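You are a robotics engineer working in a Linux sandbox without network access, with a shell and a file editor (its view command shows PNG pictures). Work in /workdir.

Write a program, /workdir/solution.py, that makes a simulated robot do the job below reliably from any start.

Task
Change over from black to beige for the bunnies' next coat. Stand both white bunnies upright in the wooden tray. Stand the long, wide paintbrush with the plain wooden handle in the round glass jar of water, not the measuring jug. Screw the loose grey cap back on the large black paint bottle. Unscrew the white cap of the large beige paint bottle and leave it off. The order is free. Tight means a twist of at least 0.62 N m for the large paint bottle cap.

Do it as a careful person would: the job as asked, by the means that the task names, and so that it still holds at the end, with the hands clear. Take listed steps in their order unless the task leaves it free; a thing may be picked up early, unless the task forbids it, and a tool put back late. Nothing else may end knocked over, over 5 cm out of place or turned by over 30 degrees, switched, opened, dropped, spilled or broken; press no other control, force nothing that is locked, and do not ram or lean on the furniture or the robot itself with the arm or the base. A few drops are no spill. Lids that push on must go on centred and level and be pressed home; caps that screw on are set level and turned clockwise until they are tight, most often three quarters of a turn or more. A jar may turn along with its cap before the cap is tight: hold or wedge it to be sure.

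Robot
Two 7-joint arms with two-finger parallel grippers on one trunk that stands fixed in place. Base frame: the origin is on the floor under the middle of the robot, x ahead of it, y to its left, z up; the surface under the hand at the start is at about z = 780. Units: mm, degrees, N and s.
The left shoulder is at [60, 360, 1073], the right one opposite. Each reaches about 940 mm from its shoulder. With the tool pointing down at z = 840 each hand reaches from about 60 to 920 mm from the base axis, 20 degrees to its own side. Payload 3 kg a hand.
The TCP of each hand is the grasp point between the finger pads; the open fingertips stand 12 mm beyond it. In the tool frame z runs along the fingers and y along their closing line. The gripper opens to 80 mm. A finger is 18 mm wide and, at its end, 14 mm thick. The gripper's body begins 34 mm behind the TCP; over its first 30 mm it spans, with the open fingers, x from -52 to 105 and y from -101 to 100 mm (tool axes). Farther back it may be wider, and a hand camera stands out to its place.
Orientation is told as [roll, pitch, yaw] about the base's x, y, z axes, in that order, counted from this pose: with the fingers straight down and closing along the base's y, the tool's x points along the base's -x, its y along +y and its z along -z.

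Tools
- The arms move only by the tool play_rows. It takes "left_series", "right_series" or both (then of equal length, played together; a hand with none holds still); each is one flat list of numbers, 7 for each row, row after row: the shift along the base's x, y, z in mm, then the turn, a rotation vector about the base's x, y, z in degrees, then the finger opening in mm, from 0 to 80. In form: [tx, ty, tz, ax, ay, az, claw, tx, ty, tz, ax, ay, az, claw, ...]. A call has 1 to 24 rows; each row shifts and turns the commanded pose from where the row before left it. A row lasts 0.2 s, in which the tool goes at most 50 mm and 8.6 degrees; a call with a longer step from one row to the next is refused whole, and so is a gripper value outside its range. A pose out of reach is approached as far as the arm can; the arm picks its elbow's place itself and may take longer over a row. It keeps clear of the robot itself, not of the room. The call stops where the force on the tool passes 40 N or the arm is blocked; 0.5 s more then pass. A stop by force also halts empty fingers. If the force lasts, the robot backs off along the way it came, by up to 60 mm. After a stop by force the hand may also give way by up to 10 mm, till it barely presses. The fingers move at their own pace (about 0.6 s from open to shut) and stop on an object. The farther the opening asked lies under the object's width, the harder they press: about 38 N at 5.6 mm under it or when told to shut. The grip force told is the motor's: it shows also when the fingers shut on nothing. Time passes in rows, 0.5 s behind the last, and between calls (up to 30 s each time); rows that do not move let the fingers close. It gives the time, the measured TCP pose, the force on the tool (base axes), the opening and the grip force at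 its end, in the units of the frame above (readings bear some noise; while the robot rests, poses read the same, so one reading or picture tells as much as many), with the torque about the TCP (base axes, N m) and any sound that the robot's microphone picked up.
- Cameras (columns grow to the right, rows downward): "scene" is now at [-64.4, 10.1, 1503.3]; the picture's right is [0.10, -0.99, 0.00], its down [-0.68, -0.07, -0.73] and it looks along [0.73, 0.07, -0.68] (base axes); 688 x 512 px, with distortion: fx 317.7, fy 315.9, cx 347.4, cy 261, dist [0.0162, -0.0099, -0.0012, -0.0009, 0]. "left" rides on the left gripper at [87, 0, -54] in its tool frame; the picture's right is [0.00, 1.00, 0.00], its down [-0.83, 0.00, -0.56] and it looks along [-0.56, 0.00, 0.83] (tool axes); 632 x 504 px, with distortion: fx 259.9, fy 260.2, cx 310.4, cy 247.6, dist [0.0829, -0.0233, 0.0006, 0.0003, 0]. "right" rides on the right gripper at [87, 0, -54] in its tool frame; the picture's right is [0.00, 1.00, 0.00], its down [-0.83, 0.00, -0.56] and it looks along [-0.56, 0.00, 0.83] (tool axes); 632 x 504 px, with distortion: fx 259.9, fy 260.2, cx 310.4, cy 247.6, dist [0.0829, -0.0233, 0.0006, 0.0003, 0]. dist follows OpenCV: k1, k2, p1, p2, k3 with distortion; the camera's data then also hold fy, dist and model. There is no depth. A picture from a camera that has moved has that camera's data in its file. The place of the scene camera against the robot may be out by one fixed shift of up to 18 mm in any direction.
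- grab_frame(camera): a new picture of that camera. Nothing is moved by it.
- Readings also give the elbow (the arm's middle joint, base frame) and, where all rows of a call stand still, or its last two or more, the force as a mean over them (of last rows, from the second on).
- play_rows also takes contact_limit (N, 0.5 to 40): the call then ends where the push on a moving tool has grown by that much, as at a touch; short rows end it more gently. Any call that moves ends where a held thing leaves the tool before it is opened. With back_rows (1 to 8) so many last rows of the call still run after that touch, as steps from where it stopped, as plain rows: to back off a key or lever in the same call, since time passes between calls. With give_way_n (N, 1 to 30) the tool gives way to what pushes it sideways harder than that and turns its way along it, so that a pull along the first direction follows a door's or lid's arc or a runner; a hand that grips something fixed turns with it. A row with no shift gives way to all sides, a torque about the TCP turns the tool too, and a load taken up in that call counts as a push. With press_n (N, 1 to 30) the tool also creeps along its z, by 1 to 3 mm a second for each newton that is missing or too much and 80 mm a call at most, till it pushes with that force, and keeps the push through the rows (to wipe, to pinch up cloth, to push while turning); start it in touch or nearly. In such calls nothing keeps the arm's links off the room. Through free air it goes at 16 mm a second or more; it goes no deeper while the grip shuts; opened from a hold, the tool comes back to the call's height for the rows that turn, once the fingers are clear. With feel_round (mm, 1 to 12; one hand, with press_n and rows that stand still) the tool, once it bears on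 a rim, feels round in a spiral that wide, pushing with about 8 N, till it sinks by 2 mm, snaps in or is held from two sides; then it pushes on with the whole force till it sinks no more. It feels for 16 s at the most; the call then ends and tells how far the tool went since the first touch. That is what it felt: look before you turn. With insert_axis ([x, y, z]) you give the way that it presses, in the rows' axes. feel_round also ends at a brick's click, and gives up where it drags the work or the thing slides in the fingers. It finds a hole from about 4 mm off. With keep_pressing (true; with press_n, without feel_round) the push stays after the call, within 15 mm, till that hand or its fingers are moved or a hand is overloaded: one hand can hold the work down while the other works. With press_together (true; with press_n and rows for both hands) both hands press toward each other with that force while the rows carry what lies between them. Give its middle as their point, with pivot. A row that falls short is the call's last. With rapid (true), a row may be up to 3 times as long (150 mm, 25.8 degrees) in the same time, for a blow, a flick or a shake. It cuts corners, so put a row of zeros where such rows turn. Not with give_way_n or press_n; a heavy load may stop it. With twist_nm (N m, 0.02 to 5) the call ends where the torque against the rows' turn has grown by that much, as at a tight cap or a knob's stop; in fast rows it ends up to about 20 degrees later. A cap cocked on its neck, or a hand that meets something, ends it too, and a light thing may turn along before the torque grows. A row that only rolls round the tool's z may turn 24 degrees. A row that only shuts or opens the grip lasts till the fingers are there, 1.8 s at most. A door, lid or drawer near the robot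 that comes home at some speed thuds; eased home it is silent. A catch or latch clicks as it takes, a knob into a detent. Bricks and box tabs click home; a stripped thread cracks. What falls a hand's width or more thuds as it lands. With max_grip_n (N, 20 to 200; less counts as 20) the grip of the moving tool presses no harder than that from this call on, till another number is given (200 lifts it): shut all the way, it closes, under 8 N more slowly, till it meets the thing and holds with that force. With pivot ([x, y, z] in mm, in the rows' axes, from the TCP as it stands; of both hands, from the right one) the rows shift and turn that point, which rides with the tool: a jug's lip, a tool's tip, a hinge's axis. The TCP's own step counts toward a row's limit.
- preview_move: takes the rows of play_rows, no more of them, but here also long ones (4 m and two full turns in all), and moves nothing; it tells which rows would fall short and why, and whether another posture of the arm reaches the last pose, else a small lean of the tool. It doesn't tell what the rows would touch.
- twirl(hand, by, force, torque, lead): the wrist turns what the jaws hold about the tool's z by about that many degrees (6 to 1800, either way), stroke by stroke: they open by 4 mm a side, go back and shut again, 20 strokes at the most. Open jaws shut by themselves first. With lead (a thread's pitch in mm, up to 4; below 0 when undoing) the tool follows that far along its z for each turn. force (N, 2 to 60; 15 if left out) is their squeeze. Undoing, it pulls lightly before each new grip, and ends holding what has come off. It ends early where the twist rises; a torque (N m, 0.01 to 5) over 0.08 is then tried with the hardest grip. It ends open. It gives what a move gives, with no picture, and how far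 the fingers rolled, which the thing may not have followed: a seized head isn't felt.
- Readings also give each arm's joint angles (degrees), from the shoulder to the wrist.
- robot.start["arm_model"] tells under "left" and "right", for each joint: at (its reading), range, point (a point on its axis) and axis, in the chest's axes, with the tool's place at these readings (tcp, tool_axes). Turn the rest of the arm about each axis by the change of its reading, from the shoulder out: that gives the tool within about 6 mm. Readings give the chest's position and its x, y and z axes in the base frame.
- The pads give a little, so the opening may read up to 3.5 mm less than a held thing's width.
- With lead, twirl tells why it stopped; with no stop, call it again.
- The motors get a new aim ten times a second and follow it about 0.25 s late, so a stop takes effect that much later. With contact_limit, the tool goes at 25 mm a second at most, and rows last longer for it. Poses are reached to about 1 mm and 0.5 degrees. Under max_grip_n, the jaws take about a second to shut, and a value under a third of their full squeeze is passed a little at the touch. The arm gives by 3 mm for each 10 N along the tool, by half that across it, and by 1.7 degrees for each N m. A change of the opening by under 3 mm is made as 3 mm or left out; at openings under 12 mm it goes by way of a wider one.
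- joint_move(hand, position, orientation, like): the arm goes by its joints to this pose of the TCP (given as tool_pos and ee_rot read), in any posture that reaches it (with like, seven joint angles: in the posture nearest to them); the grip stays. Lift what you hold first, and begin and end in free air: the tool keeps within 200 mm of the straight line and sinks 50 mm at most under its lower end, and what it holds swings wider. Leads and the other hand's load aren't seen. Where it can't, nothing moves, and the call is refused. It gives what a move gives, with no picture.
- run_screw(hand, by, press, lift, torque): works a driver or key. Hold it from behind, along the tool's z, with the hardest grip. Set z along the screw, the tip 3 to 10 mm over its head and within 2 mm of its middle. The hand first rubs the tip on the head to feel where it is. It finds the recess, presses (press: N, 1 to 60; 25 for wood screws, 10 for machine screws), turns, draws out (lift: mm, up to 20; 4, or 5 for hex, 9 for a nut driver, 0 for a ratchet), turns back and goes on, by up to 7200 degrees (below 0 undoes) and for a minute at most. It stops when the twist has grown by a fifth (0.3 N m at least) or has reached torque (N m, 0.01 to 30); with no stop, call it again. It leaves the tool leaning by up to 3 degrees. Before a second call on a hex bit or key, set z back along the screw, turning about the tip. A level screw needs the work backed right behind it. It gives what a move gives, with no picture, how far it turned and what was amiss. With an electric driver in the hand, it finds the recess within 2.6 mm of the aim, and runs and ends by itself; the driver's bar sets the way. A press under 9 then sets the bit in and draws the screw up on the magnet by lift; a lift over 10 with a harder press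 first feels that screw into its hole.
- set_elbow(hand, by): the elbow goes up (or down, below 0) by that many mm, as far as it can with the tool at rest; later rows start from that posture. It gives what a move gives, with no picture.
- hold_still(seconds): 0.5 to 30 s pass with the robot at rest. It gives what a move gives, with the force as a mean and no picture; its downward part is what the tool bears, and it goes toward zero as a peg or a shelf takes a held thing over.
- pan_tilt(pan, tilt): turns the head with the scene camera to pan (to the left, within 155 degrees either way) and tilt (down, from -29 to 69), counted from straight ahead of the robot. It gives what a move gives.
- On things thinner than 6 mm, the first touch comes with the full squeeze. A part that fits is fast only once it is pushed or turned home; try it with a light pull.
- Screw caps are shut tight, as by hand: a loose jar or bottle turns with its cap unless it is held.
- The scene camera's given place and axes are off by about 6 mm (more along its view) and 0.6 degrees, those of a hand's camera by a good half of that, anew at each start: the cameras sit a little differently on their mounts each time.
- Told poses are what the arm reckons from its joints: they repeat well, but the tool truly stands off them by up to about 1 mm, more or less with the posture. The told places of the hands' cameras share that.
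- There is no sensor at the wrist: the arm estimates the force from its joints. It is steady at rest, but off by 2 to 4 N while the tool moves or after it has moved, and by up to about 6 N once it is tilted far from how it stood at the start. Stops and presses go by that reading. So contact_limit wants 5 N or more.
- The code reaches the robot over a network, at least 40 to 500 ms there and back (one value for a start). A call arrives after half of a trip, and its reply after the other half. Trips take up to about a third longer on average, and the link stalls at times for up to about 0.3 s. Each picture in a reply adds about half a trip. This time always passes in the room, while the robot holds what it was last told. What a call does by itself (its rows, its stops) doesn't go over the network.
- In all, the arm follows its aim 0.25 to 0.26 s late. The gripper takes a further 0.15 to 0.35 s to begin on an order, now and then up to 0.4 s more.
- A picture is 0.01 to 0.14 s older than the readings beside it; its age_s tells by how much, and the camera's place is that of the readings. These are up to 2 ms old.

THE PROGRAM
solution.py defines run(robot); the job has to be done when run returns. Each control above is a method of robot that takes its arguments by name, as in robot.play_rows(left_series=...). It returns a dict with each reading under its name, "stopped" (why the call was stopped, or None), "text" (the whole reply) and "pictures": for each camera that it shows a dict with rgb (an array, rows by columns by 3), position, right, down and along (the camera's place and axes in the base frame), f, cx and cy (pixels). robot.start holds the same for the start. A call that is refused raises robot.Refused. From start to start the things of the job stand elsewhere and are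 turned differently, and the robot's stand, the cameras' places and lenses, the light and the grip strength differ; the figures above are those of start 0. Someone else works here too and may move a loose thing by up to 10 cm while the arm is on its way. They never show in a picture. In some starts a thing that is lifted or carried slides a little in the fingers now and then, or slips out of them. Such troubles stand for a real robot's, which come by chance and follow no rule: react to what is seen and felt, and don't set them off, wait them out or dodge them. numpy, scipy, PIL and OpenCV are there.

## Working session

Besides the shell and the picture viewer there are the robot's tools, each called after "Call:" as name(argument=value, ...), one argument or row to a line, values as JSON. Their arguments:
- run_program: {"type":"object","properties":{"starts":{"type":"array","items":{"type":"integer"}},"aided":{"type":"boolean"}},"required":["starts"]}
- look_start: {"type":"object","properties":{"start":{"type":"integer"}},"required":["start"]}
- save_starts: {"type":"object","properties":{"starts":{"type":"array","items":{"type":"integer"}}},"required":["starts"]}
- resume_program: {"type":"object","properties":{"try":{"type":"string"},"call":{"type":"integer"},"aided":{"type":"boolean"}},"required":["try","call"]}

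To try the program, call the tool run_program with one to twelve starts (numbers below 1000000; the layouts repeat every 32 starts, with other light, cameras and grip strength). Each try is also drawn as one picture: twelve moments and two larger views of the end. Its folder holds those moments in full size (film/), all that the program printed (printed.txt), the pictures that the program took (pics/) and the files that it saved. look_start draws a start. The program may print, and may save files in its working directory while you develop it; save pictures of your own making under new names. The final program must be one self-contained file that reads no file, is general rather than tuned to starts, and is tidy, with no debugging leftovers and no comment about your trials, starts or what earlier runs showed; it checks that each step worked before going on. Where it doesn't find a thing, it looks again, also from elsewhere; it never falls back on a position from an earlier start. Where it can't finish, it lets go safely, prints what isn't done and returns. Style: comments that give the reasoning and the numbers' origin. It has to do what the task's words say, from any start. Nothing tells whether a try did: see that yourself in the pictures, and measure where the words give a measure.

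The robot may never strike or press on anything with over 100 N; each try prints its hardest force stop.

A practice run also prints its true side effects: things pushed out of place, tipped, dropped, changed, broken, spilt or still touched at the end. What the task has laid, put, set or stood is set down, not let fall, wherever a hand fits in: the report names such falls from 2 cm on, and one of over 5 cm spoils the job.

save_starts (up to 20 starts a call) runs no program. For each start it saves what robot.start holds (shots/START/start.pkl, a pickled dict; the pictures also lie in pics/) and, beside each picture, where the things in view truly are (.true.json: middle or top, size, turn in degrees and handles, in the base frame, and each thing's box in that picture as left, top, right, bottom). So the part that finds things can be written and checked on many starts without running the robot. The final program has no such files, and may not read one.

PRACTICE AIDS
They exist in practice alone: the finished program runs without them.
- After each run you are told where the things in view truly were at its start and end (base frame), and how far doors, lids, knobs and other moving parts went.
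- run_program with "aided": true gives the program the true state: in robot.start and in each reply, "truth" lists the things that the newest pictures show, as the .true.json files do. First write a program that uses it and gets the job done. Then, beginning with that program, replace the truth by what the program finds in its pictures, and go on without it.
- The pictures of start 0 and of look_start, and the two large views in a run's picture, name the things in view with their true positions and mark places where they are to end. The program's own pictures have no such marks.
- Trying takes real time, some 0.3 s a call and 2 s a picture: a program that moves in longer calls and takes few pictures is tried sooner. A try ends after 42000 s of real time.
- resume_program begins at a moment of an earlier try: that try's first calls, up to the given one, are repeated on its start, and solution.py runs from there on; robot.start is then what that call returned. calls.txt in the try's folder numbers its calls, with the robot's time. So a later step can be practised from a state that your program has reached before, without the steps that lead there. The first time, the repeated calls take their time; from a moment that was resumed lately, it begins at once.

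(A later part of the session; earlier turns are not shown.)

```bash
cd /workdir && cat src/p5.py
```

```text
# -------------------------------------------------------------------- the job

KINDS = {"tray": [TRAY], "jar": [JAR], "brush": [BRUSH], "wheel": [WHEEL],
         "grey cap": GREY_CAPS, "white cap": WHITE_CAPS,
         "black bottle": [BLACK_OPEN, BLACK_CAPPED], "beige bottle": [BEIGE_CAPPED, BEIGE_OPEN],
         "first bunny": [BUNNY], "second bunny": [BUNNY]}
BUNNIES = ("first bunny", "second bunny")
# What a dropped thing may look like when it has come to lean on another.
PROPPED = {"brush": PROPPED_BRUSHES, "grey cap": PROPPED_GREY_CAPS, "white cap": PROPPED_WHITE_CAPS,
           **dict.fromkeys(BUNNIES, [PROPPED_BUNNY])}
TIGHT = 0.9     # N m: the 0.62 asked for and twice the scatter of the torque reading
TRIES = 9       # how often a step is begun before it is given up
# Places and yaws from which the left hand surveys the bench; the right one mirrors them.
# The last looks across, to show the labels of bottles that the others see from straight above.
OUTLOOKS = [(400, 500, 1060, 15), (400, 170, 1060, 0), (640, 170, 1060, 0), (380, 70, 1130, -70)]


class Job:
    def __init__(self, robot):
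        self.arms = [Arm(robot, "left"), Arm(robot, "right")]
        self.things = {}        # the latest sighting of each thing that is not in a hand
        self.leads = {}         # other places to look for it
        self.cap_fell = None    # the spot near which the white cap was lost, if it was
        self.bench, self.surveys = None, 0
        self.set_down = []      # where bunnies have been set in the tray
        self.holder = None      # the arm that holds a bottle
        self.screwed, self.tight = 0, False     # how far the grey cap has been turned

    # ------------------------------------------------------------- looking

    def floor(self, spots):
        """Height of what a thing would stand on at these spots."""
        heights = np.full(len(spots), TABLE)
        if "tray" in self.things:
            inside = np.abs(apply(np.linalg.inv(self.things["tray"].pose), np.c_[spots, heights]))
            heights += Tray.FLOOR * (inside[:, :2] < [140, 65]).all(1)
        return heights

    def find(self, name, views, around=None, reach=125, kinds=KINDS):
        """Sightings of a thing in the views, best first."""
        found = []
        for shape in kinds.get(name, []):
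            carried = isinstance(shape, (Bunny, Cap, Brush))
            floor = self.floor if carried else lambda spots: np.full(len(spots), TABLE)
            spots = self.bench.spots(shape.pitch, around, reach)
            found += search(shape, views, spots, floor, 8 if around is None or reach > 125 else 4)
        for view in views:
            view.maps.clear()       # they are large, and the next thing needs others
        taken = [thing for other, thing in self.things.items()
                 if other != name and ("bottle" in other or {name, other} == set(BUNNIES))]
        return sorted((one for one in found if all(one.gap(thing) > 30 for thing in taken)),
                      key=lambda one: -one.score)

    def survey(self):
        """Look over the whole bench, from somewhat different angles each time."""
        views, swing = [], (0, 20, -20)[self.surveys % 3]
        if self.bench:
            self.clear_hands()
        for arm in self.arms:
            arm.move(arm.parking)
            arm.straighten()
        for arm in self.arms:
            own = []
            for x, y, z, yaw in OUTLOOKS:
                axes = turn(z=(yaw + swing) * arm.side) @ turn(y=10) @ DOWN
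                arm.move(pose([x, y * arm.side, z], axes))
                own.append(arm.snap())
            arm.move(arm.parking)
            if not self.surveys:
                arm.mount = calibrate_mount(own)
                for view in own:
                    view.mount = arm.mount
            views += own
        self.bench, self.surveys = Bench(views), self.surveys + 1
        sought = [name for name in KINDS if name != "white cap" or self.cap_fell is not None]
        earlier = {name: [self.things.pop(name)] for name in sought if name in self.things}
        for name in sought:
            # White things are many, so a dropped white cap is sought only round where it fell.
            found = self.find(name, views, self.cap_fell if name == "white cap" else None, 350)
            lost = [arm.lost for arm in self.arms
                    if arm.lost and arm.lost.shape in KINDS[name] + PROPPED.get(name, [])]
            self.leads[name] = earlier.get(name, []) + lost + found
            if found and (found[0].sure or name in BUNNIES):
                self.things[name] = found[0]
        self.bench.note_clutter(self.things.values())

    def close_views(self, thing, arm):
        """Three pictures of a thing from just above it, from different sides.

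        After a mishap it may have rolled up to a bottle, so what those hide is left out.
        """
        line = (thing.spot - arm.shoulder) * [1, 1, 0]
        over = arm.shoulder + unit(line) * np.clip(np.linalg.norm(line), 340, 760)     # in easy reach
        height, views = max(970, thing.top + 70), []
        screens = [other.spot + np.vstack([ring(26, 60), ring(26, 150)])
                   for name, other in self.things.items()
                   if self.surveys > 1 and "bottle" in name and thing.top < other.top - 60]
        for yaw in azimuth(line) + np.array([-55, 0, 55]):
            tool = upright_tool(over - 20 * heading(yaw), height, yaw)
            self.travel(arm, self.lowest_clear(arm, tool, tool, height)[0])
            views.append(arm.snap(screens))
        return views

    def make_out(self, name, views, around):
        """Sure sightings in close views. After a mishap, a propped one may fit clearly better."""
        found = [one for one in self.find(name, views, around) if one.sure]
        for propped in self.find(name, views, around, kinds=PROPPED if self.surveys > 1 else {}):
            rivals = [one for one in found if one.gap(propped) < 40]
            if propped.sure and propped.edges > max([0.4] + [one.edges for one in rivals]) + 0.1:
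                found = [one for one in found if one not in rivals] + [propped]
        return sorted(found, key=lambda one: -one.score)

    def inspect(self, name, arm=None):
        """Look at a thing from close by; if it is not there, follow the other leads."""
        leads, tried = ([self.things[name]] if name in self.things else []) + self.leads[name], []
        while leads and len(tried) < 4:
            lead = leads.pop(0)
            if any(lead.gap(other) < 30 for other in tried):
                continue
            tried.append(lead)
            free = [one for one in self.arms if one is not self.holder]
            looker = arm or min(free, key=lambda one: np.linalg.norm(one.shoulder - lead.spot))
            found = self.make_out(name, self.close_views(lead, looker), lead.spot)
            near = [one for one in found if one.gap(lead) < 40 and one.score > found[0].score - 0.3]
            if near:
                if self.bench.clutter[cell_of(near[0].balls)].any():    # the survey mistook it
                    self.bench.note_clutter(near[:1])
                self.things[name] = near[0]
                return near[0]
            leads = found[:1] + leads
        self.things.pop(name, None)
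        raise Trouble(f"the {name} was not found")

    def still_there(self, name, arm):
        """Whether a picture from where the hand is now shows the thing where it was."""
        views, before = [arm.snap()], self.things[name]
        now, shape = polish(before, views), before.shape
        rivals = [one for one in self.find(name, views, before.spot)
                  if one.gap(before) > shape.play and one.edges > now.edges and one.score > now.score]
        return now.gap(before) < shape.play and now.edges > shape.least[1] and not rivals

    # -------------------------------------------------------------- moving

    def room(self, *without):
        """The room that the things, but for the named ones, and the holding arm leave."""
        others = [thing for name, thing in self.things.items() if name not in without]
        others += [self.holder] if self.holder else []
        return Room(np.maximum(height_map(others), self.bench.clutter))

    def lowest_clear(self, arm, start, goal, lowest):
        """Both poses raised to the lowest level at which the way between them is clear.

        A load is carried low, so that it falls little if it slips. An empty hand
        passes above the bottles, wherever someone may have put them.
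        """
        room, points = self.room(), arm.points
        bottom = TABLE + CLUTTER_HEIGHT + 10 if arm.load else ABOVE_BOTTLES
        for level in range(int(lowest), 1120, 12):
            ends = [raised(end, max(0, level - end[2, 3])) for end in (start, goal)]
            path = arm.path(*ends, 15)
            if ((path[:, 2, :3] @ points.T + path[:, 2, 3:]).min() > bottom
                    and room.gaps(path, points).min() >= 18
                    and room.gaps_at(arm.undersides(arm.postures(path)[0])).min() >= 18):
                break
        return ends

    def travel(self, arm, goal):
        """Up, across and straight down to a pose, the other arm being out of the way."""
        for other in self.arms:
            if other not in (arm, self.holder) and apart(other.pose, other.parking) > 20:
                self.travel_alone(other, other.parking)
        self.travel_alone(arm, goal)

    def travel_alone(self, arm, goal):
        start, end = self.lowest_clear(arm, arm.pose, goal, 830)
        step = 25 if arm.load else 40
        if start[2, 3] > arm.pose[2, 3] + 1:
            arm.move(start, step)
        arm.move(end, step)
        arm.straighten()
        if end[2, 3] > goal[2, 3] + 1:
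            arm.move(goal, step, contact_limit=10)

    def approach(self, name, plan):
        """Go to the pose that plan() gives, and plan anew if the thing has been moved meanwhile."""
        misled = False      # whether the single picture has proved wrong against three
        for _ in range(4):
            arm, tool, choice = plan()
            self.travel(arm, tool)
            if misled or self.still_there(name, arm):
                return arm, choice
            before = self.things[name]
            misled = self.inspect(name, arm).gap(before) < before.shape.play
        raise Trouble(f"the {name} is not where it seemed to be")

    def pick(self, name, grasps, places, arms):
        """Pick a thing up so that it can be put at one of the places; returns the arm.

        Where that is too cramped or too far, or the thing has fallen over, it is
        set down on bare bench instead, and None is returned.
        """
        def plan():
            thing, room = self.things[name], self.room(name)
            ranked = choices(arms, thing, grasps(thing), room)
            best = direct = best_transfer(ranked, [] if thing.rest else places(), room)
            if direct.merit < -40:
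                aside = best_transfer(ranked, spare_places(thing, self.bench, room, arms), room)
                best = direct if direct.merit > aside.merit - 15 else aside
            if best.arm is None:
                self.drag_free(thing, arms, room)
                raise Trouble(f"there was no room to grasp the {name}")
            best.arm.grip(best.grasp.opening)
            return best.arm, best.tool @ BACK, (best.grasp, best.tool, best is direct)

        arm, (grasp, tool, direct) = self.approach(name, plan)
        arm.move(tool, 5, contact_limit=8)
        width = arm.grip(0)
        if abs(width - grasp.width) > 2 + 0.25 * grasp.width:
            raise Trouble(f"the {name} is not in the fingers as it should be")
        thing = self.things.pop(name)
        arm.load = Load(thing.shape, tool @ np.linalg.inv(grasp.pose), arm.pose, width, grasp.opening)
        arm.move(raised(arm.pose, 25), 6)
        if name in BUNNIES and not thing.rest:
            self.shed_paper(arm)
        if direct:
            return arm
        self.put_aside(arm, name, thing)
        self.inspect(name)
        return None

    def drag_free(self, thing, arms, room):
        """Draw a thing out of a corner under the tips of the shut fingers, if they get at it."""
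        around = np.vstack([ring(radius, 0, 24) for radius in range(30, 71, 8)])
        shift = pose(35 * unit(room.gaps_at((thing.spot + around + 9 * UP)[:, None]) @ around))
        tools = np.array([upright_tool(thing.spot, thing.top + 16, yaw) @ pose(axes=turn(y=lean))
                          for lean, yaw in product((0, -25, 25), range(0, 360, 30))])
        table = np.min([[merits(arm, end, room, Grasp(None, 0, 0, 0)) for arm in arms]
                        for end in (tools, shift @ tools)], 0)
        if table.max() > -np.inf:
            row, column = np.unravel_index(table.argmax(), table.shape)
            arm, tool = arms[row], tools[column]
            arm.grip(0)
            self.travel(arm, tool @ BACK)
            arm.move(tool, 5, contact_limit=8)
            arm.feel(raised(tool, -18), 1, contact_limit=5)
            arm.feel(shift @ arm.pose, 2, press_n=6)
            arm.feel(arm.pose @ BACK, 12)

    def shed_paper(self, arm):
        """Twist a bunny both ways just above the bench, as far as there is room.

        A corner of the sheet that it stood on may be caught in its base. The sheet
        follows a lift or a pull, but not a twist of 30 degrees or more.
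        """
        room, start = self.room(), arm.pose
        middle = apply(start @ arm.load.pose, 25 * UP)
        for sense in (-1, 1):
            for angle in (45, 30, 15):
                goal = pose(middle, turn(z=sense * angle)) @ pose(-middle) @ start
                path = arm.path(arm.pose, goal, 6)
                if room.gaps(path, arm.points).all() and merits(arm, path, room).min() > -np.inf:
                    arm.move(goal, 6)
                    break

    def fetch(self, name, grasps, places, arms):
        """Pick a thing up, after righting or moving it if need be; returns the arm."""
        for _ in range(4):
            arm = self.pick(name, grasps, places, arms)
            if arm:
                return arm
        raise Trouble(f"no good hold on the {name} was found")

    def upright_cap(self, name):
        """Look at a loose cap, and turn it back onto its rim if it has fallen otherwise."""
        self.inspect(name)
        for _ in range(5):
            if not self.things[name].rest:
                return self.things[name]
            self.pick(name, cap_grasps, list, self.arms)
        raise Trouble(f"the {name} could not be turned upright")

    def place_for(self, arm, places):
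        """The tool pose that puts the load at the best of the places.

        The hold is never quite the planned one, so 2 mm of height are granted if need be.
        """
        grasp = Grasp(np.linalg.inv(arm.load.pose), arm.load.opening, arm.load.width, 0)
        for slack in (0, 2):
            merit, tool = best_place(arm, [(raised(place, slack), cost) for place, cost in places],
                                     grasp, self.room())
            if merit > -np.inf:
                return raised(tool, -slack)
        raise Trouble("there is no room to set the load down")

    def lower(self, arm, tool, early):
        """Lower the load until it touches, which may be at most so many mm above the pose."""
        touched = arm.feel(raised(tool, -12), 1.6, contact_limit=6)
        if not touched or arm.pose[2, 3] > tool[2, 3] + early:
            raise Trouble("the load did not touch down where it should")

    def let_go(self, arm, name):
        """Open, note where the thing has been left, and draw back along the fingers."""
        load = arm.load
        left = arm.pose @ load.pose
        rest = int(np.argmax([way[2, :3] @ left[2, :3] for way in load.shape.rests]))
        footing = left @ np.linalg.inv(load.shape.rests[rest])
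        spot = [*footing[:2, 3], self.floor(footing[None, :2, 3])[0]]
        self.things[name] = Sighting(load.shape, spot, azimuth(footing[:, 0]), rest)
        arm.grip(load.opening)
        arm.move(arm.pose @ BACK, 12)

    def put_aside(self, arm, name, thing):
        """Set the load down on bare bench near where the thing was."""
        tool = self.place_for(arm, spare_places(thing, self.bench, self.room(), self.arms))
        self.travel(arm, raised(tool, 32))
        self.lower(arm, tool, 30)
        self.let_go(arm, name)

    def retire(self, arm):
        """Put back what an arm holds, open its fingers and park it."""
        if arm.load:
            origin = arm.load.origin
            if apart(arm.pose, origin) > 5:
                self.travel_alone(arm, raised(origin, 32))
            arm.feel(raised(origin, -10), 1.6, contact_limit=6)
        if arm.pose[2, 3] < 965:
            arm.grip(min(OPEN, arm.read("opening") + 30))
            arm.feel(arm.pose @ BACK, 12)
        self.holder = None if arm is self.holder else self.holder
        try:
            self.travel_alone(arm, arm.parking)
        except Trouble:     # a joint is at its limit; high up there is room to swing the arm round
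            arm.feel(raised(arm.pose, 1100 - arm.pose[2, 3]), 20)
            arm.swing(raised(arm.parking, 40), arm.postures(arm.parking[None])[0][0])
        arm.grip(OPEN)

    def clear_hands(self):
        """The holder leaves last: the other hand is above it."""
        for arm in sorted(self.arms, key=lambda one: one is self.holder):
            self.retire(arm)

    # --------------------------------------------------------------- steps
    # Each looks first, does nothing if it is done already, and returns whether it was.

    def in_tray(self, name):
        """Whether a bunny stands in the tray, and was set there rather than fell there."""
        bunny = self.things[name]
        inside = np.abs(apply(np.linalg.inv(self.things["tray"].pose), bunny.spot))
        return (not bunny.rest and (inside[:2] < [120, 45]).all()
                and any(bunny.gap(left) < 30 for left in self.set_down))

    def stand_bunnies(self):
        for name in ("tray", *BUNNIES):
            self.inspect(name)

        def hardship(name):
            """The freer or nearer one goes first and is then out of the other's way."""
            bunny = self.things[name]
            merit = choices(self.arms, bunny, bunny_grasps(bunny), self.room(name))[0].merit
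            return bunny.gap(self.things["tray"]) / 30 + 20 * (bunny.rest > 0) - merit

        todo = [name for name in BUNNIES if not self.in_tray(name)]
        for name in sorted(todo, key=hardship):
            twin = BUNNIES[name == BUNNIES[0]]

            def places():
                return tray_places(self.things["tray"], [self.things[twin]])

            def plan():
                tool = self.place_for(arm, places())
                return arm, raised(tool, 50), tool

            arm = self.fetch(name, bunny_grasps, places, self.arms)
            _, tool = self.approach("tray", plan)
            arm.move(raised(tool, 26), 5, contact_limit=8)
            self.lower(arm, tool, 12)       # the rim is 16 mm above the floor
            self.let_go(arm, name)
            self.set_down.append(self.things[name])
            self.retire(arm)
        return not todo

    def take_hold(self, name, cap=None):
        """Hold a bottle from the side; returns the other arm and the holder's azimuth."""
        def plan():
            holder, turner, way = best_hold(self.arms, self.things[name], cap, self.room(name))
            return holder, holding_pose(self.things[name], way) @ BACK, (turner, way)

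        holder, (turner, way) = self.approach(name, plan)
        holder.move(holding_pose(self.things[name], way), 5, contact_limit=8)
        if abs(holder.grip(0) - 48) > 5:
            raise Trouble(f"the {name} is not in the fingers as it should be")
        self.holder, views = holder, []
        for end in (-STROKE / 2, STROKE / 2):       # the fingers may have shifted it a little
            self.travel(turner, upright_tool(self.things[name].spot, 1000, way + end))
            views.append(turner.snap())
        self.things[name] = polish(self.things[name], views)
        return turner, way

    def regrip(self, arm, bottle, way, sense):
        """Take a cap on its bottle anew for a stroke in that sense; returns the idle torque.

        The torque reading includes the joint's friction, so it is taken after a short
        run in the sense of the stroke. The fingers stay within 40 degrees of square
        to the holding hand; at about 50 they would meet it.
        """
        arm.grip(64)
        arm.move(upright_tool(bottle.spot, CAP_GRIP, way - sense * (STROKE / 2 + 3)))
        arm.twist(6 * sense, 2)
        idle = arm.read("torque")[2]
        if abs(arm.grip(0) - 51) > 4:
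            raise Trouble("the cap is not in the fingers as it should be")
        return idle

    def screw_tight(self, arm, bottle, way):
        """Turn the cap until it resists, then from a fresh grip in small steps until it is tight."""
        idles, resists = [], False
        for _ in range(16):
            idles.append(self.regrip(arm, bottle, way, -1))
            if not resists:
                # Sinking by 2 mm presses the cap onto its thread with some 6 N.
                turned, resists = arm.twist(-STROKE, 24, sink=2, twist_nm=0.6)
                self.screwed -= turned
                continue
            # The hands give by 4 degrees for each N m, and at some angles the bottle
            # slips in its holder for up to 15 degrees.
            for step in range(16):
                self.screwed -= arm.twist(-1.5, 1, sink=0 if step else 4)[0]
                if arm.read("torque")[2] - np.median(idles) > TIGHT:
                    if self.screwed > 250:      # the thread takes nearly a full turn
                        return
                    self.unscrew(arm, bottle, way, self.screwed + STROKE)   # cocked: let it drop level
                    self.screwed = 0
                    break
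            resists = False
        raise Trouble("the grey cap did not get tight")

    def unscrew(self, arm, bottle, way, degrees):
        """Turn a cap back by at least so much, slowly in the stroke that loosens it."""
        for stroke in range(int(np.ceil(degrees / STROKE))):
            self.regrip(arm, bottle, way, 1)
            arm.twist(STROKE, 9 if stroke else 24)

    def cap_at_hand(self):
        """The loose grey cap; if the holding arm would cover it, it is first moved across."""
        bottle, cap = self.things["black bottle"], self.upright_cap("grey cap")
        _, turner, _ = best_hold(self.arms, bottle, cap, self.room("black bottle"))
        if turner.side * (cap.spot[1] - bottle.spot[1]) > -20:
            return cap
        across = Sighting(cap.shape, bottle.spot + [-150, 150 * turner.side, 0])
        places = spare_places(across, self.bench, self.room("grey cap"), self.arms)
        self.put_aside(self.fetch("grey cap", cap_grasps, lambda: places, self.arms), "grey cap", across)
        return self.inspect("grey cap")

    def close_black(self):
        bottle = self.inspect("black bottle")
        capped = bottle.shape is BLACK_CAPPED
        if capped and self.tight:
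            return True
        turner, way = self.take_hold("black bottle", None if capped else self.cap_at_hand())
        bottle = self.things["black bottle"]
        if capped:
            turner.move(upright_tool(bottle.spot, CAP_GRIP, way + STROKE / 2), 5, contact_limit=8)
        else:
            self.screwed, self.tight = 0, False
            above = [(pose(bottle.spot + 220 * UP, turn(z=yaw)), 0) for yaw in range(0, 360, 30)]
            self.fetch("grey cap", cap_grasps, lambda: above, [turner])
            # A cap rests on the start of the thread 130 mm up, or 13 mm higher on the lip.
            held = np.linalg.inv(turner.load.pose)
            tool = pose(bottle.spot + 130 * UP, turn(z=way - azimuth(held[:3, 1]) + 90)) @ held
            self.travel(turner, raised(tool, 32))
            self.lower(turner, tool, 22)
            if turner.pose[2, 3] > tool[2, 3] + 5:      # it has only 1.5 mm of play
                turner.play([[0] * 6] * 5, press_n=10, feel_round=5)
            if turner.pose[2, 3] > tool[2, 3] + 8:
                raise Trouble("the grey cap did not go onto the neck")
        self.things["black bottle"] = Sighting(BLACK_CAPPED, bottle.spot)
        self.screw_tight(turner, bottle, way)
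        self.tight = True
        self.clear_hands()
        return False

    def open_beige(self):
        if self.inspect("beige bottle").shape is BEIGE_OPEN:
            if self.cap_fell is not None:
                self.upright_cap("white cap")
            self.cap_fell = None
            return True
        turner, way = self.take_hold("beige bottle")
        bottle = self.things["beige bottle"]
        turner.move(upright_tool(bottle.spot, CAP_GRIP, way - STROKE / 2), 5, contact_limit=8)
        # The thread is a turn and a quarter long; from then on a light pull tells if it is off.
        for degrees in (500, 140, 140, 280):
            self.unscrew(turner, bottle, way, degrees)
            on = turner.pose
            if not turner.feel(raised(on, 14), 2, contact_limit=10):
                break
        else:
            raise Trouble("the white cap did not come off")
        cap = Sighting(WHITE_CAPS[0], bottle.spot + (turner.pose[2, 3] - on[2, 3] + 130) * UP)
        turner.load = Load(cap.shape, cap.pose, turner.pose, 51, 72)
        turner.load.origin = raised(on, 2)
        self.things["beige bottle"] = Sighting(BEIGE_OPEN, bottle.spot)
        try:
            turner.move(raised(on, 45), 6)
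            self.put_aside(turner, "white cap", cap)
        except Trouble:
            self.cap_fell = np.r_[turner.pose[:2, 3], TABLE]
            self.things["white cap"] = Sighting(cap.shape, self.cap_fell)
            raise
        self.clear_hands()
        return False

    def brush_stands(self):
        """Whether the brush is seen to stand in the jar."""
        wet = self.things["wet brush"]
        arm = min(self.arms, key=lambda one: np.linalg.norm(one.shoulder - wet.spot))
        views = self.close_views(wet, arm)
        jars = [jar for jar in self.find("jar", views, wet.spot) if jar.sure]
        guess = Sighting(WET_BRUSH, jars[0].spot if jars else wet.spot)
        guess = best_near(guess, views, 6, 3, Brush.yaws, WET_BRUSH.sought)
        self.things["wet brush"] = polish(guess, views)
        return self.things["wet brush"].sure

    def stand_brush(self):
        if "wet brush" in self.things and self.brush_stands():
            return True
        self.things.pop("wet brush", None)
        self.inspect("jar")
        self.inspect("brush")
        arm = self.fetch("brush", brush_grasps, lambda: jar_places(self.things["jar"]), self.arms)

        def plan():
            """The hand hides the jar once the brush is steep, so it looks first with the brush level."""
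            tool = self.place_for(arm, jar_places(self.things["jar"]))
            level = turn(z=azimuth((tool @ arm.load.pose)[:3, 0])) @ arm.load.pose[:3, :3].T
            return arm, pose(self.things["jar"].spot + 195 * UP, level), tool

        _, tool = self.approach("jar", plan)
        along = (tool @ arm.load.pose)[:3, 0]
        # The tip goes in down the jar's middle and then along the brush to the wall.
        middle = pose(-26 * along / np.linalg.norm(along[:2])) @ tool
        try:
            self.travel(arm, raised(middle, 65))
            arm.move(middle, 5, contact_limit=6)
            arm.feel(tool, 2, contact_limit=6)
            if np.linalg.norm((arm.pose - tool)[:3, 3]) > 20:
                raise Trouble("the brush did not go into the jar")
            arm.grip(arm.load.opening)
        finally:
            if not arm.load:        # let go or lost, it may stand in the jar now
                jar = self.things["jar"]
                self.things["wet brush"] = Sighting(WET_BRUSH, jar.spot, azimuth(along), rest=1)
        arm.move(arm.pose @ BACK, 12)
        self.retire(arm)
        return False


def run(robot):
    job = Job(robot)
    # Low things first; the brush comes last because it then stands in the arms' way.
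    steps = {"standing the bunnies in the tray": job.stand_bunnies,
             "screwing the grey cap onto the black bottle": job.close_black,
             "taking the white cap off the beige bottle": job.open_beige,
             "standing the brush in the jar": job.stand_brush}
    queue, tries, lost = list(steps), dict.fromkeys(steps, 0), True
    while queue:
        title = queue[0]
        try:
            if lost:
                job.survey()
            lost = False
            if steps[title]():      # a step is left only once a fresh look shows it done
                queue.pop(0)
                continue
        except (Trouble, robot.Refused) as trouble:
            print(f"While {title}: {trouble}.")
            lost = True
        tries[title] += 1
        # This work may have upset earlier work, so that is looked at once more in the end.
        queue = [step for step in dict.fromkeys([*queue, *steps]) if tries[step] < TRIES]
    with suppress(Trouble, robot.Refused):
        job.clear_hands()
    undone = [step for step in steps if tries[step] == TRIES]
    print("Not done: " + "; ".join(undone) + "." if undone else "All done.")
```

```bash
cd /workdir && cat src/p3.py; sed -n 1,31p src/p0.py
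```

```text
# ----------------------------------------------------------------------- arms

def block(*spans):
    """Points that fill a box, at most 14 mm apart."""
    return grid(*(np.linspace(a, b, int(np.ceil(abs(b - a) / 14)) + 1) for a, b in spans))


def hand_points(opening, shut=OPEN):
    """Points that fill a hand, and the way of its fingers if they shut so far, in its tool frame.

    Sizes are from pictures of the other hand.
    """
    parts = [block((-18, 18), (-104, 104), (-34, -62)),         # palm
             block((-25, 25), (-104, 104), (-76, -145))[::3],
             ring(31, -90),                                     # flange and wrist
             *(ring(45, z, 20) for z in range(-107, -260, -25)),
             block((-52, -30), (-15, 15), (-44, -80)),          # box on the back
             block((30, 97), (-12, 12), (-46, -80)),            # camera and its bracket
             block((108, 108), (-12, 12), (-63, -80))]
    for z, thickness in ((12, 14), (0, 15), (-12, 19), (-24, 24)):
        finger = block((-9, 9), (min(opening, shut) / 2, opening / 2 + thickness), (z, z))
        parts += [finger, finger * [1, -1, 1]]
    return np.vstack(parts)


class Chain:
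    """An arm's kinematics, for many postures at once."""

    def __init__(self, model, chest):
        self.at, (self.low, self.high) = np.array(model["at"]), np.transpose(model["range"])
        self.low[2], self.high[2] = -60, 60     # keeps the elbow up and away from the other arm
        self.low[3] = 30                        # with its offset elbow the arm is longest at 27
        self.points, self.axes = np.add(model["point"], chest), unit(model["axis"])
        self.tcp, self.tool_axes = np.add(model["tcp"], chest), np.transpose(model["tool_axes"])

    def forward(self, angles):
        """The TCP, the tool's axes, and each joint's place and axis."""
        turned, shift, points, axes = np.eye(3)[None], np.zeros((len(angles), 3)), [], []
        for point, axis, change in zip(self.points, self.axes, (angles - self.at).T):
            points.append(turned @ point + shift)
            turned = turned @ Rotation.from_rotvec(np.outer(change, axis), degrees=True).as_matrix()
            axes.append(turned @ axis)
            shift = points[-1] - turned @ point
        return turned @ self.tcp + shift, turned @ self.tool_axes, np.stack(points, 1), np.stack(axes, 1)

    def links(self, angles):
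        """Points along the middle of the forearm and the wrist, for each posture."""
        tcp, _, joints, _ = self.forward(angles)
        return np.concatenate([np.linspace(joints[:, 3], joints[:, 5], 8, axis=1),
                               np.linspace(joints[:, 6], (joints[:, 6] + tcp) / 2, 2, axis=1)], 1)

    def solve(self, tools, angles):
        """Postures for the tool poses, and the degrees left to the nearest joint limit."""
        middle, half = (self.high + self.low) / 2, (self.high - self.low) / 2
        for left in range(30, 0, -1):
            tcp, tool_axes, points, axes = self.forward(angles)
            twist = Rotation.from_matrix(tools[:, :3, :3] @ tool_axes.transpose(0, 2, 1))
            error = np.c_[(tools[:, :3, 3] - tcp) / 300, twist.as_rotvec()]     # 300 mm to a radian
            effects = np.concatenate([np.cross(axes, tcp[:, None] - points) / 300, axes], 2)
            jacobian = effects.transpose(0, 2, 1)
            # The spare joint is used to ease away from the limits, but not in the last steps.
            ease = -0.3 * ((angles - middle) / half)[..., None] ** 5 * (left > 6)
            step = (effects @ np.linalg.solve(jacobian @ effects + 1e-3 * np.eye(6),
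                                              error[..., None] - jacobian @ ease) + ease)[..., 0]
            step /= np.maximum(1, np.abs(step).max(1, keepdims=True) / 0.4)
            angles = np.clip(angles + np.degrees(step), self.low, self.high)
        reached = np.linalg.norm(error, axis=1) < 0.01
        return angles, (half - np.abs(angles - middle)).min(1) * reached


class Load:
    """A thing in the fingers: its pose in the tool frame, and the tool pose it was taken at."""

    def __init__(self, shape, place, tool, width, opening):
        self.shape, self.origin, self.width, self.opening = shape, tool, width, opening
        self.pose = np.linalg.inv(tool) @ place

    @property
    def hulls(self):
        """A cloud of points round each of its balls, in the tool frame."""
        ways = unit(grid(*[[-1, 0, 1]] * 3))
        return [apply(self.pose, ball[:3] + ball[3] * ways) for ball in self.shape.balls]


class Arm:
    """One arm. Every move is reckoned from the measured pose, so errors do not add up."""

    def __init__(self, robot, name):
        self.robot, self.name, self.readings = robot, name, robot.start
        self.side = 1 if name == "left" else -1
        self.chain = Chain(robot.start["arm_model"][name], robot.start["chest position"])
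        self.shoulder = self.chain.points[0]
        self.parking = upright_tool([400, 500 * self.side], 1060, 0)
        self.mount, self.claw, self.load = MOUNT, OPEN, None
        self.failed = []        # tool poses that it did not get to
        self.lost = None        # a sighting under the place where it last lost a load

    def read(self, key):
        return np.array(self.readings[f"{self.name}_{key}"], float)

    @property
    def pose(self):
        axes = Rotation.from_euler("xyz", self.read("ee_rot"), degrees=True).as_matrix()
        return pose(self.read("tool_pos"), axes @ DOWN)

    @property
    def points(self):
        """The hand and its load, in the tool frame."""
        return np.vstack([hand_points(self.read("opening")), *(self.load.hulls if self.load else [])])

    @property
    def balls(self):
        """The hand and the forearm as an obstacle to the other arm."""
        hand, links = apply(self.pose, self.points), self.chain.links(self.read("joint angles")[None])[0]
        return [(*point, 8) for point in hand] + [(*point, 60) for point in links[:-1]]

    def undersides(self, angles):
        """Points under the forearm for each posture. At the wrist it juts 130 mm inwards."""
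        _, _, joints, axes = self.chain.forward(angles)
        wrist, inwards, back = joints[:, 5], -self.side * axes[:, 5], unit(joints[:, 3] - joints[:, 5])
        middles = np.stack([wrist + a * inwards + b * back
                            for a, b in ((0, 0), (45, 0), (85, 0), (70, 70), (30, 150), (0, 230))], 1)
        half_ball = np.vstack([ring(54, -15), ring(40, -40, 10), ring(15, -54, 4)])
        return (middles[:, :, None] + half_ball).reshape(len(angles), -1, 3)

    def coordinates(self, tool):
        """Place, lean and yaw of a pose; the yaw is unwrapped to what the last joint allows."""
        lean = lean_of(-tool[:3, 2])
        yaw = azimuth(turn(*lean).T @ -tool[:3, 0])
        middle = azimuth(tool[:3, 3] - self.shoulder) - 45 * self.side      # of its travel
        return np.r_[tool[:3, 3], lean, middle + (yaw - middle + 180) % 360 - 180]

    def postures(self, tools):
        """Postures with the elbow up and their joint travel left, which is nought if out of reach."""
        seeds = []
        for tool in tools:
            way = azimuth(tool[:3, 3] - self.shoulder)
            seeds.append([-self.side * way, 20, 0, 110, 0, 80,
                          self.side * (self.coordinates(tool)[6] - way)])
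        angles, margins = self.chain.solve(tools, np.array(seeds))
        # The last joint turns 164 degrees either way from -45; more would take a swung elbow.
        return angles, np.clip(164 - np.abs(np.array(seeds)[:, 6] + 45), 0, margins)

    def path(self, start, goal, step):
        """Poses from start to goal, at most step mm and 7 degrees apart (a row allows 8.6)."""
        a, b = self.coordinates(start), self.coordinates(goal)
        count = max(1, np.linalg.norm((b - a)[:3]) / step, np.linalg.norm((b - a)[3:]) / 7)
        return np.array([pose(at[:3], turn(*at[3:6]) @ turn(z=at[6]) @ DOWN)
                         for at in np.linspace(a, b, int(np.ceil(count)) + 1)])

    def play(self, rows, **limits):
        """Play rows of shift and turn; returns why they were stopped, or None."""
        for first in range(0, len(rows), 24):
            series = [float(value) for row in rows[first:first + 24] for value in (*row, self.claw)]
            self.readings = self.robot.play_rows(**{f"{self.name}_series": series}, **limits)
            if self.readings["stopped"]:
                break
        opening = self.read("opening")
        if self.load and opening < 3:
            self.lost = Sighting(self.load.shape, [*(self.pose @ self.load.pose)[:2, 3], TABLE])
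            self.load = None
            raise Trouble(f"the load slipped out of the {self.name} hand")
        if self.load and opening < self.load.width - 5:
            self.load.width = opening
            raise Trouble(f"the load slid half out of the {self.name} hand")
        return self.readings["stopped"]

    def feel(self, goal, step, **limits):
        """Move towards a pose; returns why the move was stopped, or None."""
        path = self.path(self.pose, goal, step)
        rows = [[*(b - a)[:3, 3], *turn_between(a, b)] for a, b in zip(path, path[1:])]
        return self.play(rows + [[0] * 6] * 2, **limits)       # two still rows to settle

    def move(self, goal, step=40, **limits):
        """Move to a pose through what ought to be free air."""
        stopped = self.feel(goal, step, **limits)
        if not stopped and np.linalg.norm((self.pose - goal)[:3, 3]) > 1.5:
            stopped = self.feel(goal, step, **limits)       # rows carry over an earlier push
        off = np.linalg.norm((self.pose - goal)[:3, 3]), np.linalg.norm(turn_between(self.pose, goal))
        if stopped or off[0] > 6 or off[1] > 4:
            self.failed.append(goal)
            raise Trouble(f"the {self.name} hand did not get to its goal: {stopped or 'it fell short'}")

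    def grip(self, opening):
        """Open or shut the fingers; returns the opening that they get to."""
        self.claw, self.load = opening, None
        self.play([[0] * 6] * 4)
        return float(self.read("opening"))

    def twist(self, degrees, count, sink=0, **limits):
        """Sink, turn about the vertical, and return how far it went and why it was stopped."""
        before, rows = self.pose, np.zeros((count, 6))
        rows[0, 2], rows[:, 5] = -sink, degrees / count
        stopped = self.play(rows, **limits)
        return turn_between(before, self.pose)[2], stopped

    def swing(self, goal, like):
        """Go to a pose by the joints, in the posture nearest to the given one."""
        angles = Rotation.from_matrix(goal[:3, :3] @ DOWN).as_euler("xyz", degrees=True)
        self.readings = self.robot.joint_move(hand=self.name, position=goal[:3, 3].tolist(),
                                              orientation=angles.tolist(), like=like.tolist())
        if self.readings["stopped"]:
            raise Trouble(f"the {self.name} arm did not swing round: {self.readings['stopped']}")

    def straighten(self):
        """Bring the spare joint back, for under rows it drifts from move to move.

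        In stages of 22 degrees the tool strays by no more than 5 mm meanwhile. On a
        longer way the arm may skip stages and let the tool sink by 50 mm, so the hand
        first goes that much higher than it takes to pass above the bottles.
        """
        def drift():
            best, margin = self.postures(self.pose[None])
            return (best[0] - self.read("joint angles")) * (margin[0] > 0)

        start = self.pose
        lift = ABOVE_BOTTLES + 50 - apply(start, self.points)[:, 2].min()
        detour = lift > 0 and np.abs(drift()).max() > 44
        if detour:
            self.move(raised(start, lift), 25)
        tool, now, off = self.pose, self.read("joint angles"), drift()
        if np.abs(off).max() > 15:
            with suppress(self.robot.Refused):      # the arm then goes on as it is
                for share in np.linspace(0, 1, int(np.ceil(np.abs(off).max() / 22)) + 1)[1:]:
                    self.swing(tool, now + share * off)
        if detour:
            self.move(start, 25)

    def snap(self, screens=()):
        """A View that leaves out the load and the screens, which are clouds of points."""
        picture = self.robot.grab_frame(camera=self.name)["pictures"][self.name]
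        load = [apply(self.pose, hull) for hull in self.load.hulls] if self.load else []
        return View(picture, self.pose, float(self.read("opening")), self.mount, [*load, *screens])
"""Change the paint over from black to beige.

Both bunnies go into the tray, the grey cap is screwed onto the black bottle, the
white cap comes off the beige bottle and the wide brush is stood in the water jar.

Things are found with the hand cameras by matching simple models of their colours
and outlines. Every grasp is chosen from a family of grasps by how much room it
leaves round the hand and how far the joints stay from their limits. Each step is
checked by a fresh look before the next begins. One that goes wrong raises Trouble;
the hands then let go, the bench is surveyed again and the step is begun anew.

Units are mm, degrees and N. A pose is a 4 x 4 matrix in the base frame.
"""
from collections import namedtuple
from contextlib import suppress
from functools import cached_property
from itertools import product

import cv2
import numpy as np
from scipy import ndimage
from scipy.optimize import minimize
from scipy.spatial.transform import Rotation

TABLE = 780.0                       # height of the bench top
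ABOVE_BOTTLES = TABLE + 165         # a capped bottle is 151 mm tall
OPEN = 80.0                         # widest opening of the fingers
DOWN = np.diag([-1.0, 1.0, -1.0])   # tool axes with the fingers straight down
UP = np.array([0.0, 0.0, 1.0])
```

```bash
cd /workdir && sed -n '1,17p;98,160p;190,277p' src/p4.py; sed -n 212,250p src/p2.py
```

```text
# ------------------------------------------------------------------- planning

HOVER = 55          # a hand comes in and leaves along its fingers for this far
STROKE = 72         # degrees of one turn of the wrist: 24 slow rows
CAP_GRIP = 924      # TCP height for turning a cap, which spans 907 to 931 when it is on
BACK = pose([0, 0, -HOVER])
FACINGS = (DOWN, turn(z=180) @ DOWN)    # the camera on one side of a grasp or on the other

# A tool pose in a thing's own frame. The fingers come in at the opening and should then
# shut to about the width. The cost is in the points that merits() gives.
Grasp = namedtuple("Grasp", "pose opening width cost")
# A way to pick a thing up; tool is the grasp's pose in the base frame.
Choice = namedtuple("Choice", "merit arm grasp tool")


            for reach, lean in product(range(65, 246, 10), range(-30, 31, 15))]


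def holding_pose(bottle, way):
    """A hand round a bottle's waist, coming from that azimuth with its camera underneath.

    At this height and 20 degrees of dip the camera clears the bench and the palm
    clears the other hand's fingers by about 10 mm each. The TCP stays 5 mm short
    of the axis to keep the palm off the bottle.
    """
    axes = turn(z=way + 180) @ turn(y=-70) @ DOWN
    return pose(bottle.spot + 5 * heading(way) + 93 * UP, axes)


def tray_places(tray, others):
    """Upright poses on the tray's floor, best off its middle so that two bunnies fit."""
    places = []
    for along, across in product((-90, -60, -30, 30, 60, 90), (-16, 0, 16)):
        spot = apply(tray.pose, [along, across, Tray.FLOOR])
        if all(np.linalg.norm((spot - other.spot)[:2]) > 75 for other in others):
            cost = abs(abs(along) - 60) / 10 + abs(across) / 4
            places += [(pose(spot, turn(z=yaw)), cost) for yaw in range(0, 360, 30)]
    return places


def jar_places(jar):
    """Poses of the brush in the jar, its tip at the foot of the wall.

    It comes to rest on the far lip 34 degrees from the vertical; a little steeper
    keeps it off the lip until it is let go.
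    """
    return [(pose(jar.spot, turn(z=way)) @ Brush.standing([26, 0, 8], slope), (66 - slope) / 2)
            for way, slope in product(range(0, 360, 10), (60, 66))]


def spare_places(thing, bench, room, arms):
    """Poses for a thing on bare bench, the nearer to where it is now the better.

    The front of the bench is preferred: farther back lies paper, which looks bare
    but is dragged along by opening fingers.
    """
    spots = np.insert(bench.spots(25), 2, TABLE, axis=1)
    bare = (bench.inset > 60) & (cv2.erode(bench.bare, disc(36)) > 0)
    roomy = room.gaps(np.array([pose(at) for at in spots]), ring(40, 2)) > 12
    spots = spots[bare[cell_of(spots)] & roomy]
    costs = np.linalg.norm(spots - thing.spot, axis=1) / 25 + 20 * (spots[:, 0] > bench.front + 215)
    chosen = []
    for i in np.argsort(costs):
        if len(chosen) < 24 and all(np.linalg.norm(spots[i] - spots[k]) > 45 for k in chosen):
            chosen.append(i)
    footings = [(pose(spots[i], turn(z=yaw)), costs[i]) for i in chosen for yaw in range(0, 360, 30)]
    if thing.rest and isinstance(thing.shape, Bunny):
        return righting_places(thing, footings, room, arms)
    if thing.rest and isinstance(thing.shape, Cap):
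        return tipping_places(thing, footings, room, arms)
    under = thing.shape.balls[:, :3] * [1, 1, 0] + 9 * UP
    gaps = room.gaps(np.array([place for place, _ in footings]), under)
    return [(place, cost) for (place, cost), gap in zip(footings, gaps)
            if gap > 12 and bench.inset[cell_of(apply(place, under))].min() > 20]


def halfway_places(footings, rest, onward, room, arms):
    """Poses for a thing still lying, the better the more room they leave for an onward grasp."""
              for footing, cost in footings for tilt in (0, 12, 24) if cap.rest != 2]
    return places + halfway_places(footings, side, leaning, room, arms)


def merits(arm, tools, room, grasp=None):
    """Points for each tool pose: for room round the hand and forearm, and for joint travel left.

    A pose that touches something or is nearly out of reach gets minus infinity;
    one with all the room that counts gets nought.
    """
    hand = hand_points(grasp.opening, grasp.width) if grasp else hand_points(OPEN)
    gaps, merit = room.gaps(tools, np.vstack([hand, apply(BACK, hand)])), np.full(len(tools), -np.inf)
    free = np.flatnonzero(gaps)
    if len(free):
        aloft = tools[free] @ BACK
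        aloft[:, 2, 3] = 1010       # where the hand passes above the bottles
        angles, margins = arm.postures(tools[free])
        margins = np.minimum(margins, arm.postures(aloft)[1] + 5)
        gaps = np.minimum(gaps[free], room.gaps_at(arm.undersides(angles)))
        points = 96 / Room.GAPS[-1] - 96 / np.maximum(gaps, 1) + np.minimum(margins - 25, 0) / 2
        merit[free] = np.where((margins > 8) & (gaps > 0), points, -np.inf)
    for failed in arm.failed:
        merit -= 15 * (np.linalg.norm((tools - failed)[:, :3] * [150, 150, 1, 1], axis=(1, 2)) < 70)
    return merit - np.maximum(0, -arm.side * tools[:, 1, 3]) / 15      # each arm to its own side


def best_place(arm, places, grasp, room):
    """The best of places (poses and costs) for a thing held so: its merit and the tool pose."""
    tools = np.array([place for place, _ in places]) @ grasp.pose
    merit = merits(arm, tools, room, grasp) - [cost for _, cost in places]
    return merit.max(), tools[merit.argmax()]


def choices(arms, thing, grasps, room):
    """A Choice for each arm and grasp, best first."""
    spun, found = thing.pose @ np.array([pose(axes=turn(z=spin)) for spin in thing.shape.spins]), []
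    for arm, stroke in product(arms, {(grasp.opening, grasp.width) for grasp in grasps}):
        alike = [grasp for grasp in grasps if (grasp.opening, grasp.width) == stroke]
        tools = np.array([spun @ grasp.pose for grasp in alike])
        table = merits(arm, np.vstack(tools), room, alike[0]).reshape(len(alike), -1)
        found += [Choice(row.max() - grasp.cost, arm, grasp, poses[row.argmax()])
                  for row, grasp, poses in zip(table, alike, tools)]
    return sorted(found, key=lambda choice: -choice.merit)


def best_transfer(ranked, places, room):
    """The one of the ranked choices that does best at both ends, with its merit for both."""
    best, good = Choice(-np.inf, None, None, None), 0
    cheapest = min((cost for _, cost in places), default=np.inf)
    for merit, arm, grasp, tool in ranked[:80]:
        if merit - cheapest <= best.merit + 2 or good == 12:
            break
        placing = best_place(arm, places, grasp, room)[0]
        good += placing > -15
        if merit + placing > best.merit:
            best = Choice(merit + placing, arm, grasp, tool)
    return best


def best_hold(arms, bottle, cap, room):
    """The arm that holds a bottle, the arm that turns its cap, and the holder's azimuth.

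    If the cap lies on the bench, the turner has to fetch it past the holder.
    """
    best, choice = -np.inf, None
    for holder, turner in (arms, arms[::-1]):
        ways = holder.side * np.arange(15, 181, 7.5)
        holding = np.array([holding_pose(bottle, way) for way in ways])
        turning = [np.array([upright_tool(bottle.spot, CAP_GRIP, way + end) for way in ways])
                   for end in (-STROKE / 2, STROKE / 2)]
        merit = np.min([merits(holder, holding, room)]
                       + [merits(turner, tools, room) for tools in turning], 0)
        merit -= np.abs(np.abs(ways) - 85) / 8      # straight from the side is the easiest way in
        links = holder.chain.links(holder.postures(holding)[0])
        if cap:
            turning.append(upright_tool(cap.spot, 800, azimuth(cap.spot - turner.shoulder))[None])
            near = [np.linalg.norm((apply(tool, hand_points(OPEN)) - cap.spot)[:, :2], axis=1).min()
                    for tool in holding]
            merit -= np.maximum(0, np.subtract(150, near)) / 3
        for tools in turning:
            others = turner.chain.links(turner.postures(tools)[0])
            between = np.linalg.norm(links[:, :, None] - others[:, None], axis=3).min((1, 2))
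            merit -= np.maximum(0, 170 - between) / 2       # links are some 120 mm thick
        if merit.max() > best:
            best, choice = merit.max(), (holder, turner, ways[merit.argmax()])
    if choice is None:
        raise Trouble("there is no room to hold the bottle")
    return choice
        nearest = local + np.maximum(0, -(local * sight).sum(2))[..., None] * sight
        shows = (np.linalg.norm(nearest, axis=2).min(1) > 0.999) & (points[:, 2] > 0)
        return points[shows], steps[shows]


def bottle_shape(paint, cap=None):
    """A large bottle: the paint's colour on the label, a teal band above it, a mouth or a cap."""
    other, mouth = ("beige", "black") if paint == "black" else ("black", "brown")
    label = grid([0], [0], [40, 60, 80])
    probes = [(paint, label, 25, 0.4), (other, label, 25, -0.4), (paint, ring(50, 50), 0, -0.5),
              ("teal", grid([0], [0], [104, 114]), 25, 0.4),
              (cap or mouth, ring(9, 150 if cap else 143, 6), 0, 0.4)]
    return Round(whole=[(24, 150)] if cap else [(17.5, 143)], near=[(25.5, 99), (25.5, 119)],
                 wall=(25.5, 10, 147 if cap else 122), probes=probes, least=(0.25, 0.6))


BUNNY, TRAY, BRUSH = Bunny(), Tray(), Brush()
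WET_BRUSH = Brush(Brush.standing([33, 0, 8], 56), least=(0.25, 0.6))    # as it rests in the jar
PROPPED_BUNNY = Bunny(propped=True)
# Either end of the brush may lie on something, or all of it across the cups or the jar.
PROPPED_BRUSHES = [Brush(pose(abs(rise) * UP, turn(y=np.degrees(np.arcsin(rise / Brush.TIP)))))
                   for rise in range(-96, 97, 6) if rise] + [Brush(pose(top * UP)) for top in (36, 95)]
GREY_CAPS = [Cap("grey", "black", tilt) for tilt in (0, 90, 180)]
WHITE_CAPS = [Cap("white", "lining", tilt) for tilt in (0, 90, 180)]
PROPPED_GREY_CAPS = [Cap("grey", "black", tilt) for tilt in range(20, 161, 10) if abs(tilt - 90) > 10]
PROPPED_WHITE_CAPS = [Cap("white", "lining", tilt) for tilt in range(20, 161, 10) if abs(tilt - 90) > 10]
BLACK_OPEN, BLACK_CAPPED = bottle_shape("black"), bottle_shape("black", "grey")
BEIGE_OPEN, BEIGE_CAPPED = bottle_shape("beige"), bottle_shape("beige", "white")
# The jar shows both sides of its lip, the water's edge and its foot.
JAR = Round(whole=[(38, 96), (34, 93), (37.5, 44)], near=[(40.5, 4)], wall=(40.5, 10, 80),
            probes=[("water", ring(18, 44, 8), 0, 1), ("water", ring(60, 44), 0, -0.7)],
            least=(0.15, 0.6))
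# The banding wheel is only in the way, but its plate is too pale to show up as clutter.
WHEEL = Round(whole=[(75, 45)], near=[(75, 36)], wall=(75, 36, 45),
              probes=[("white", ring(40, 45), 0, 0.3), ("navy", [4 * UP], 55, 1),
                      ("shade", [0 * UP], 72, 0.3)], least=(0.3, 0.55))


# ------------------------------------------------------------- finding things
```

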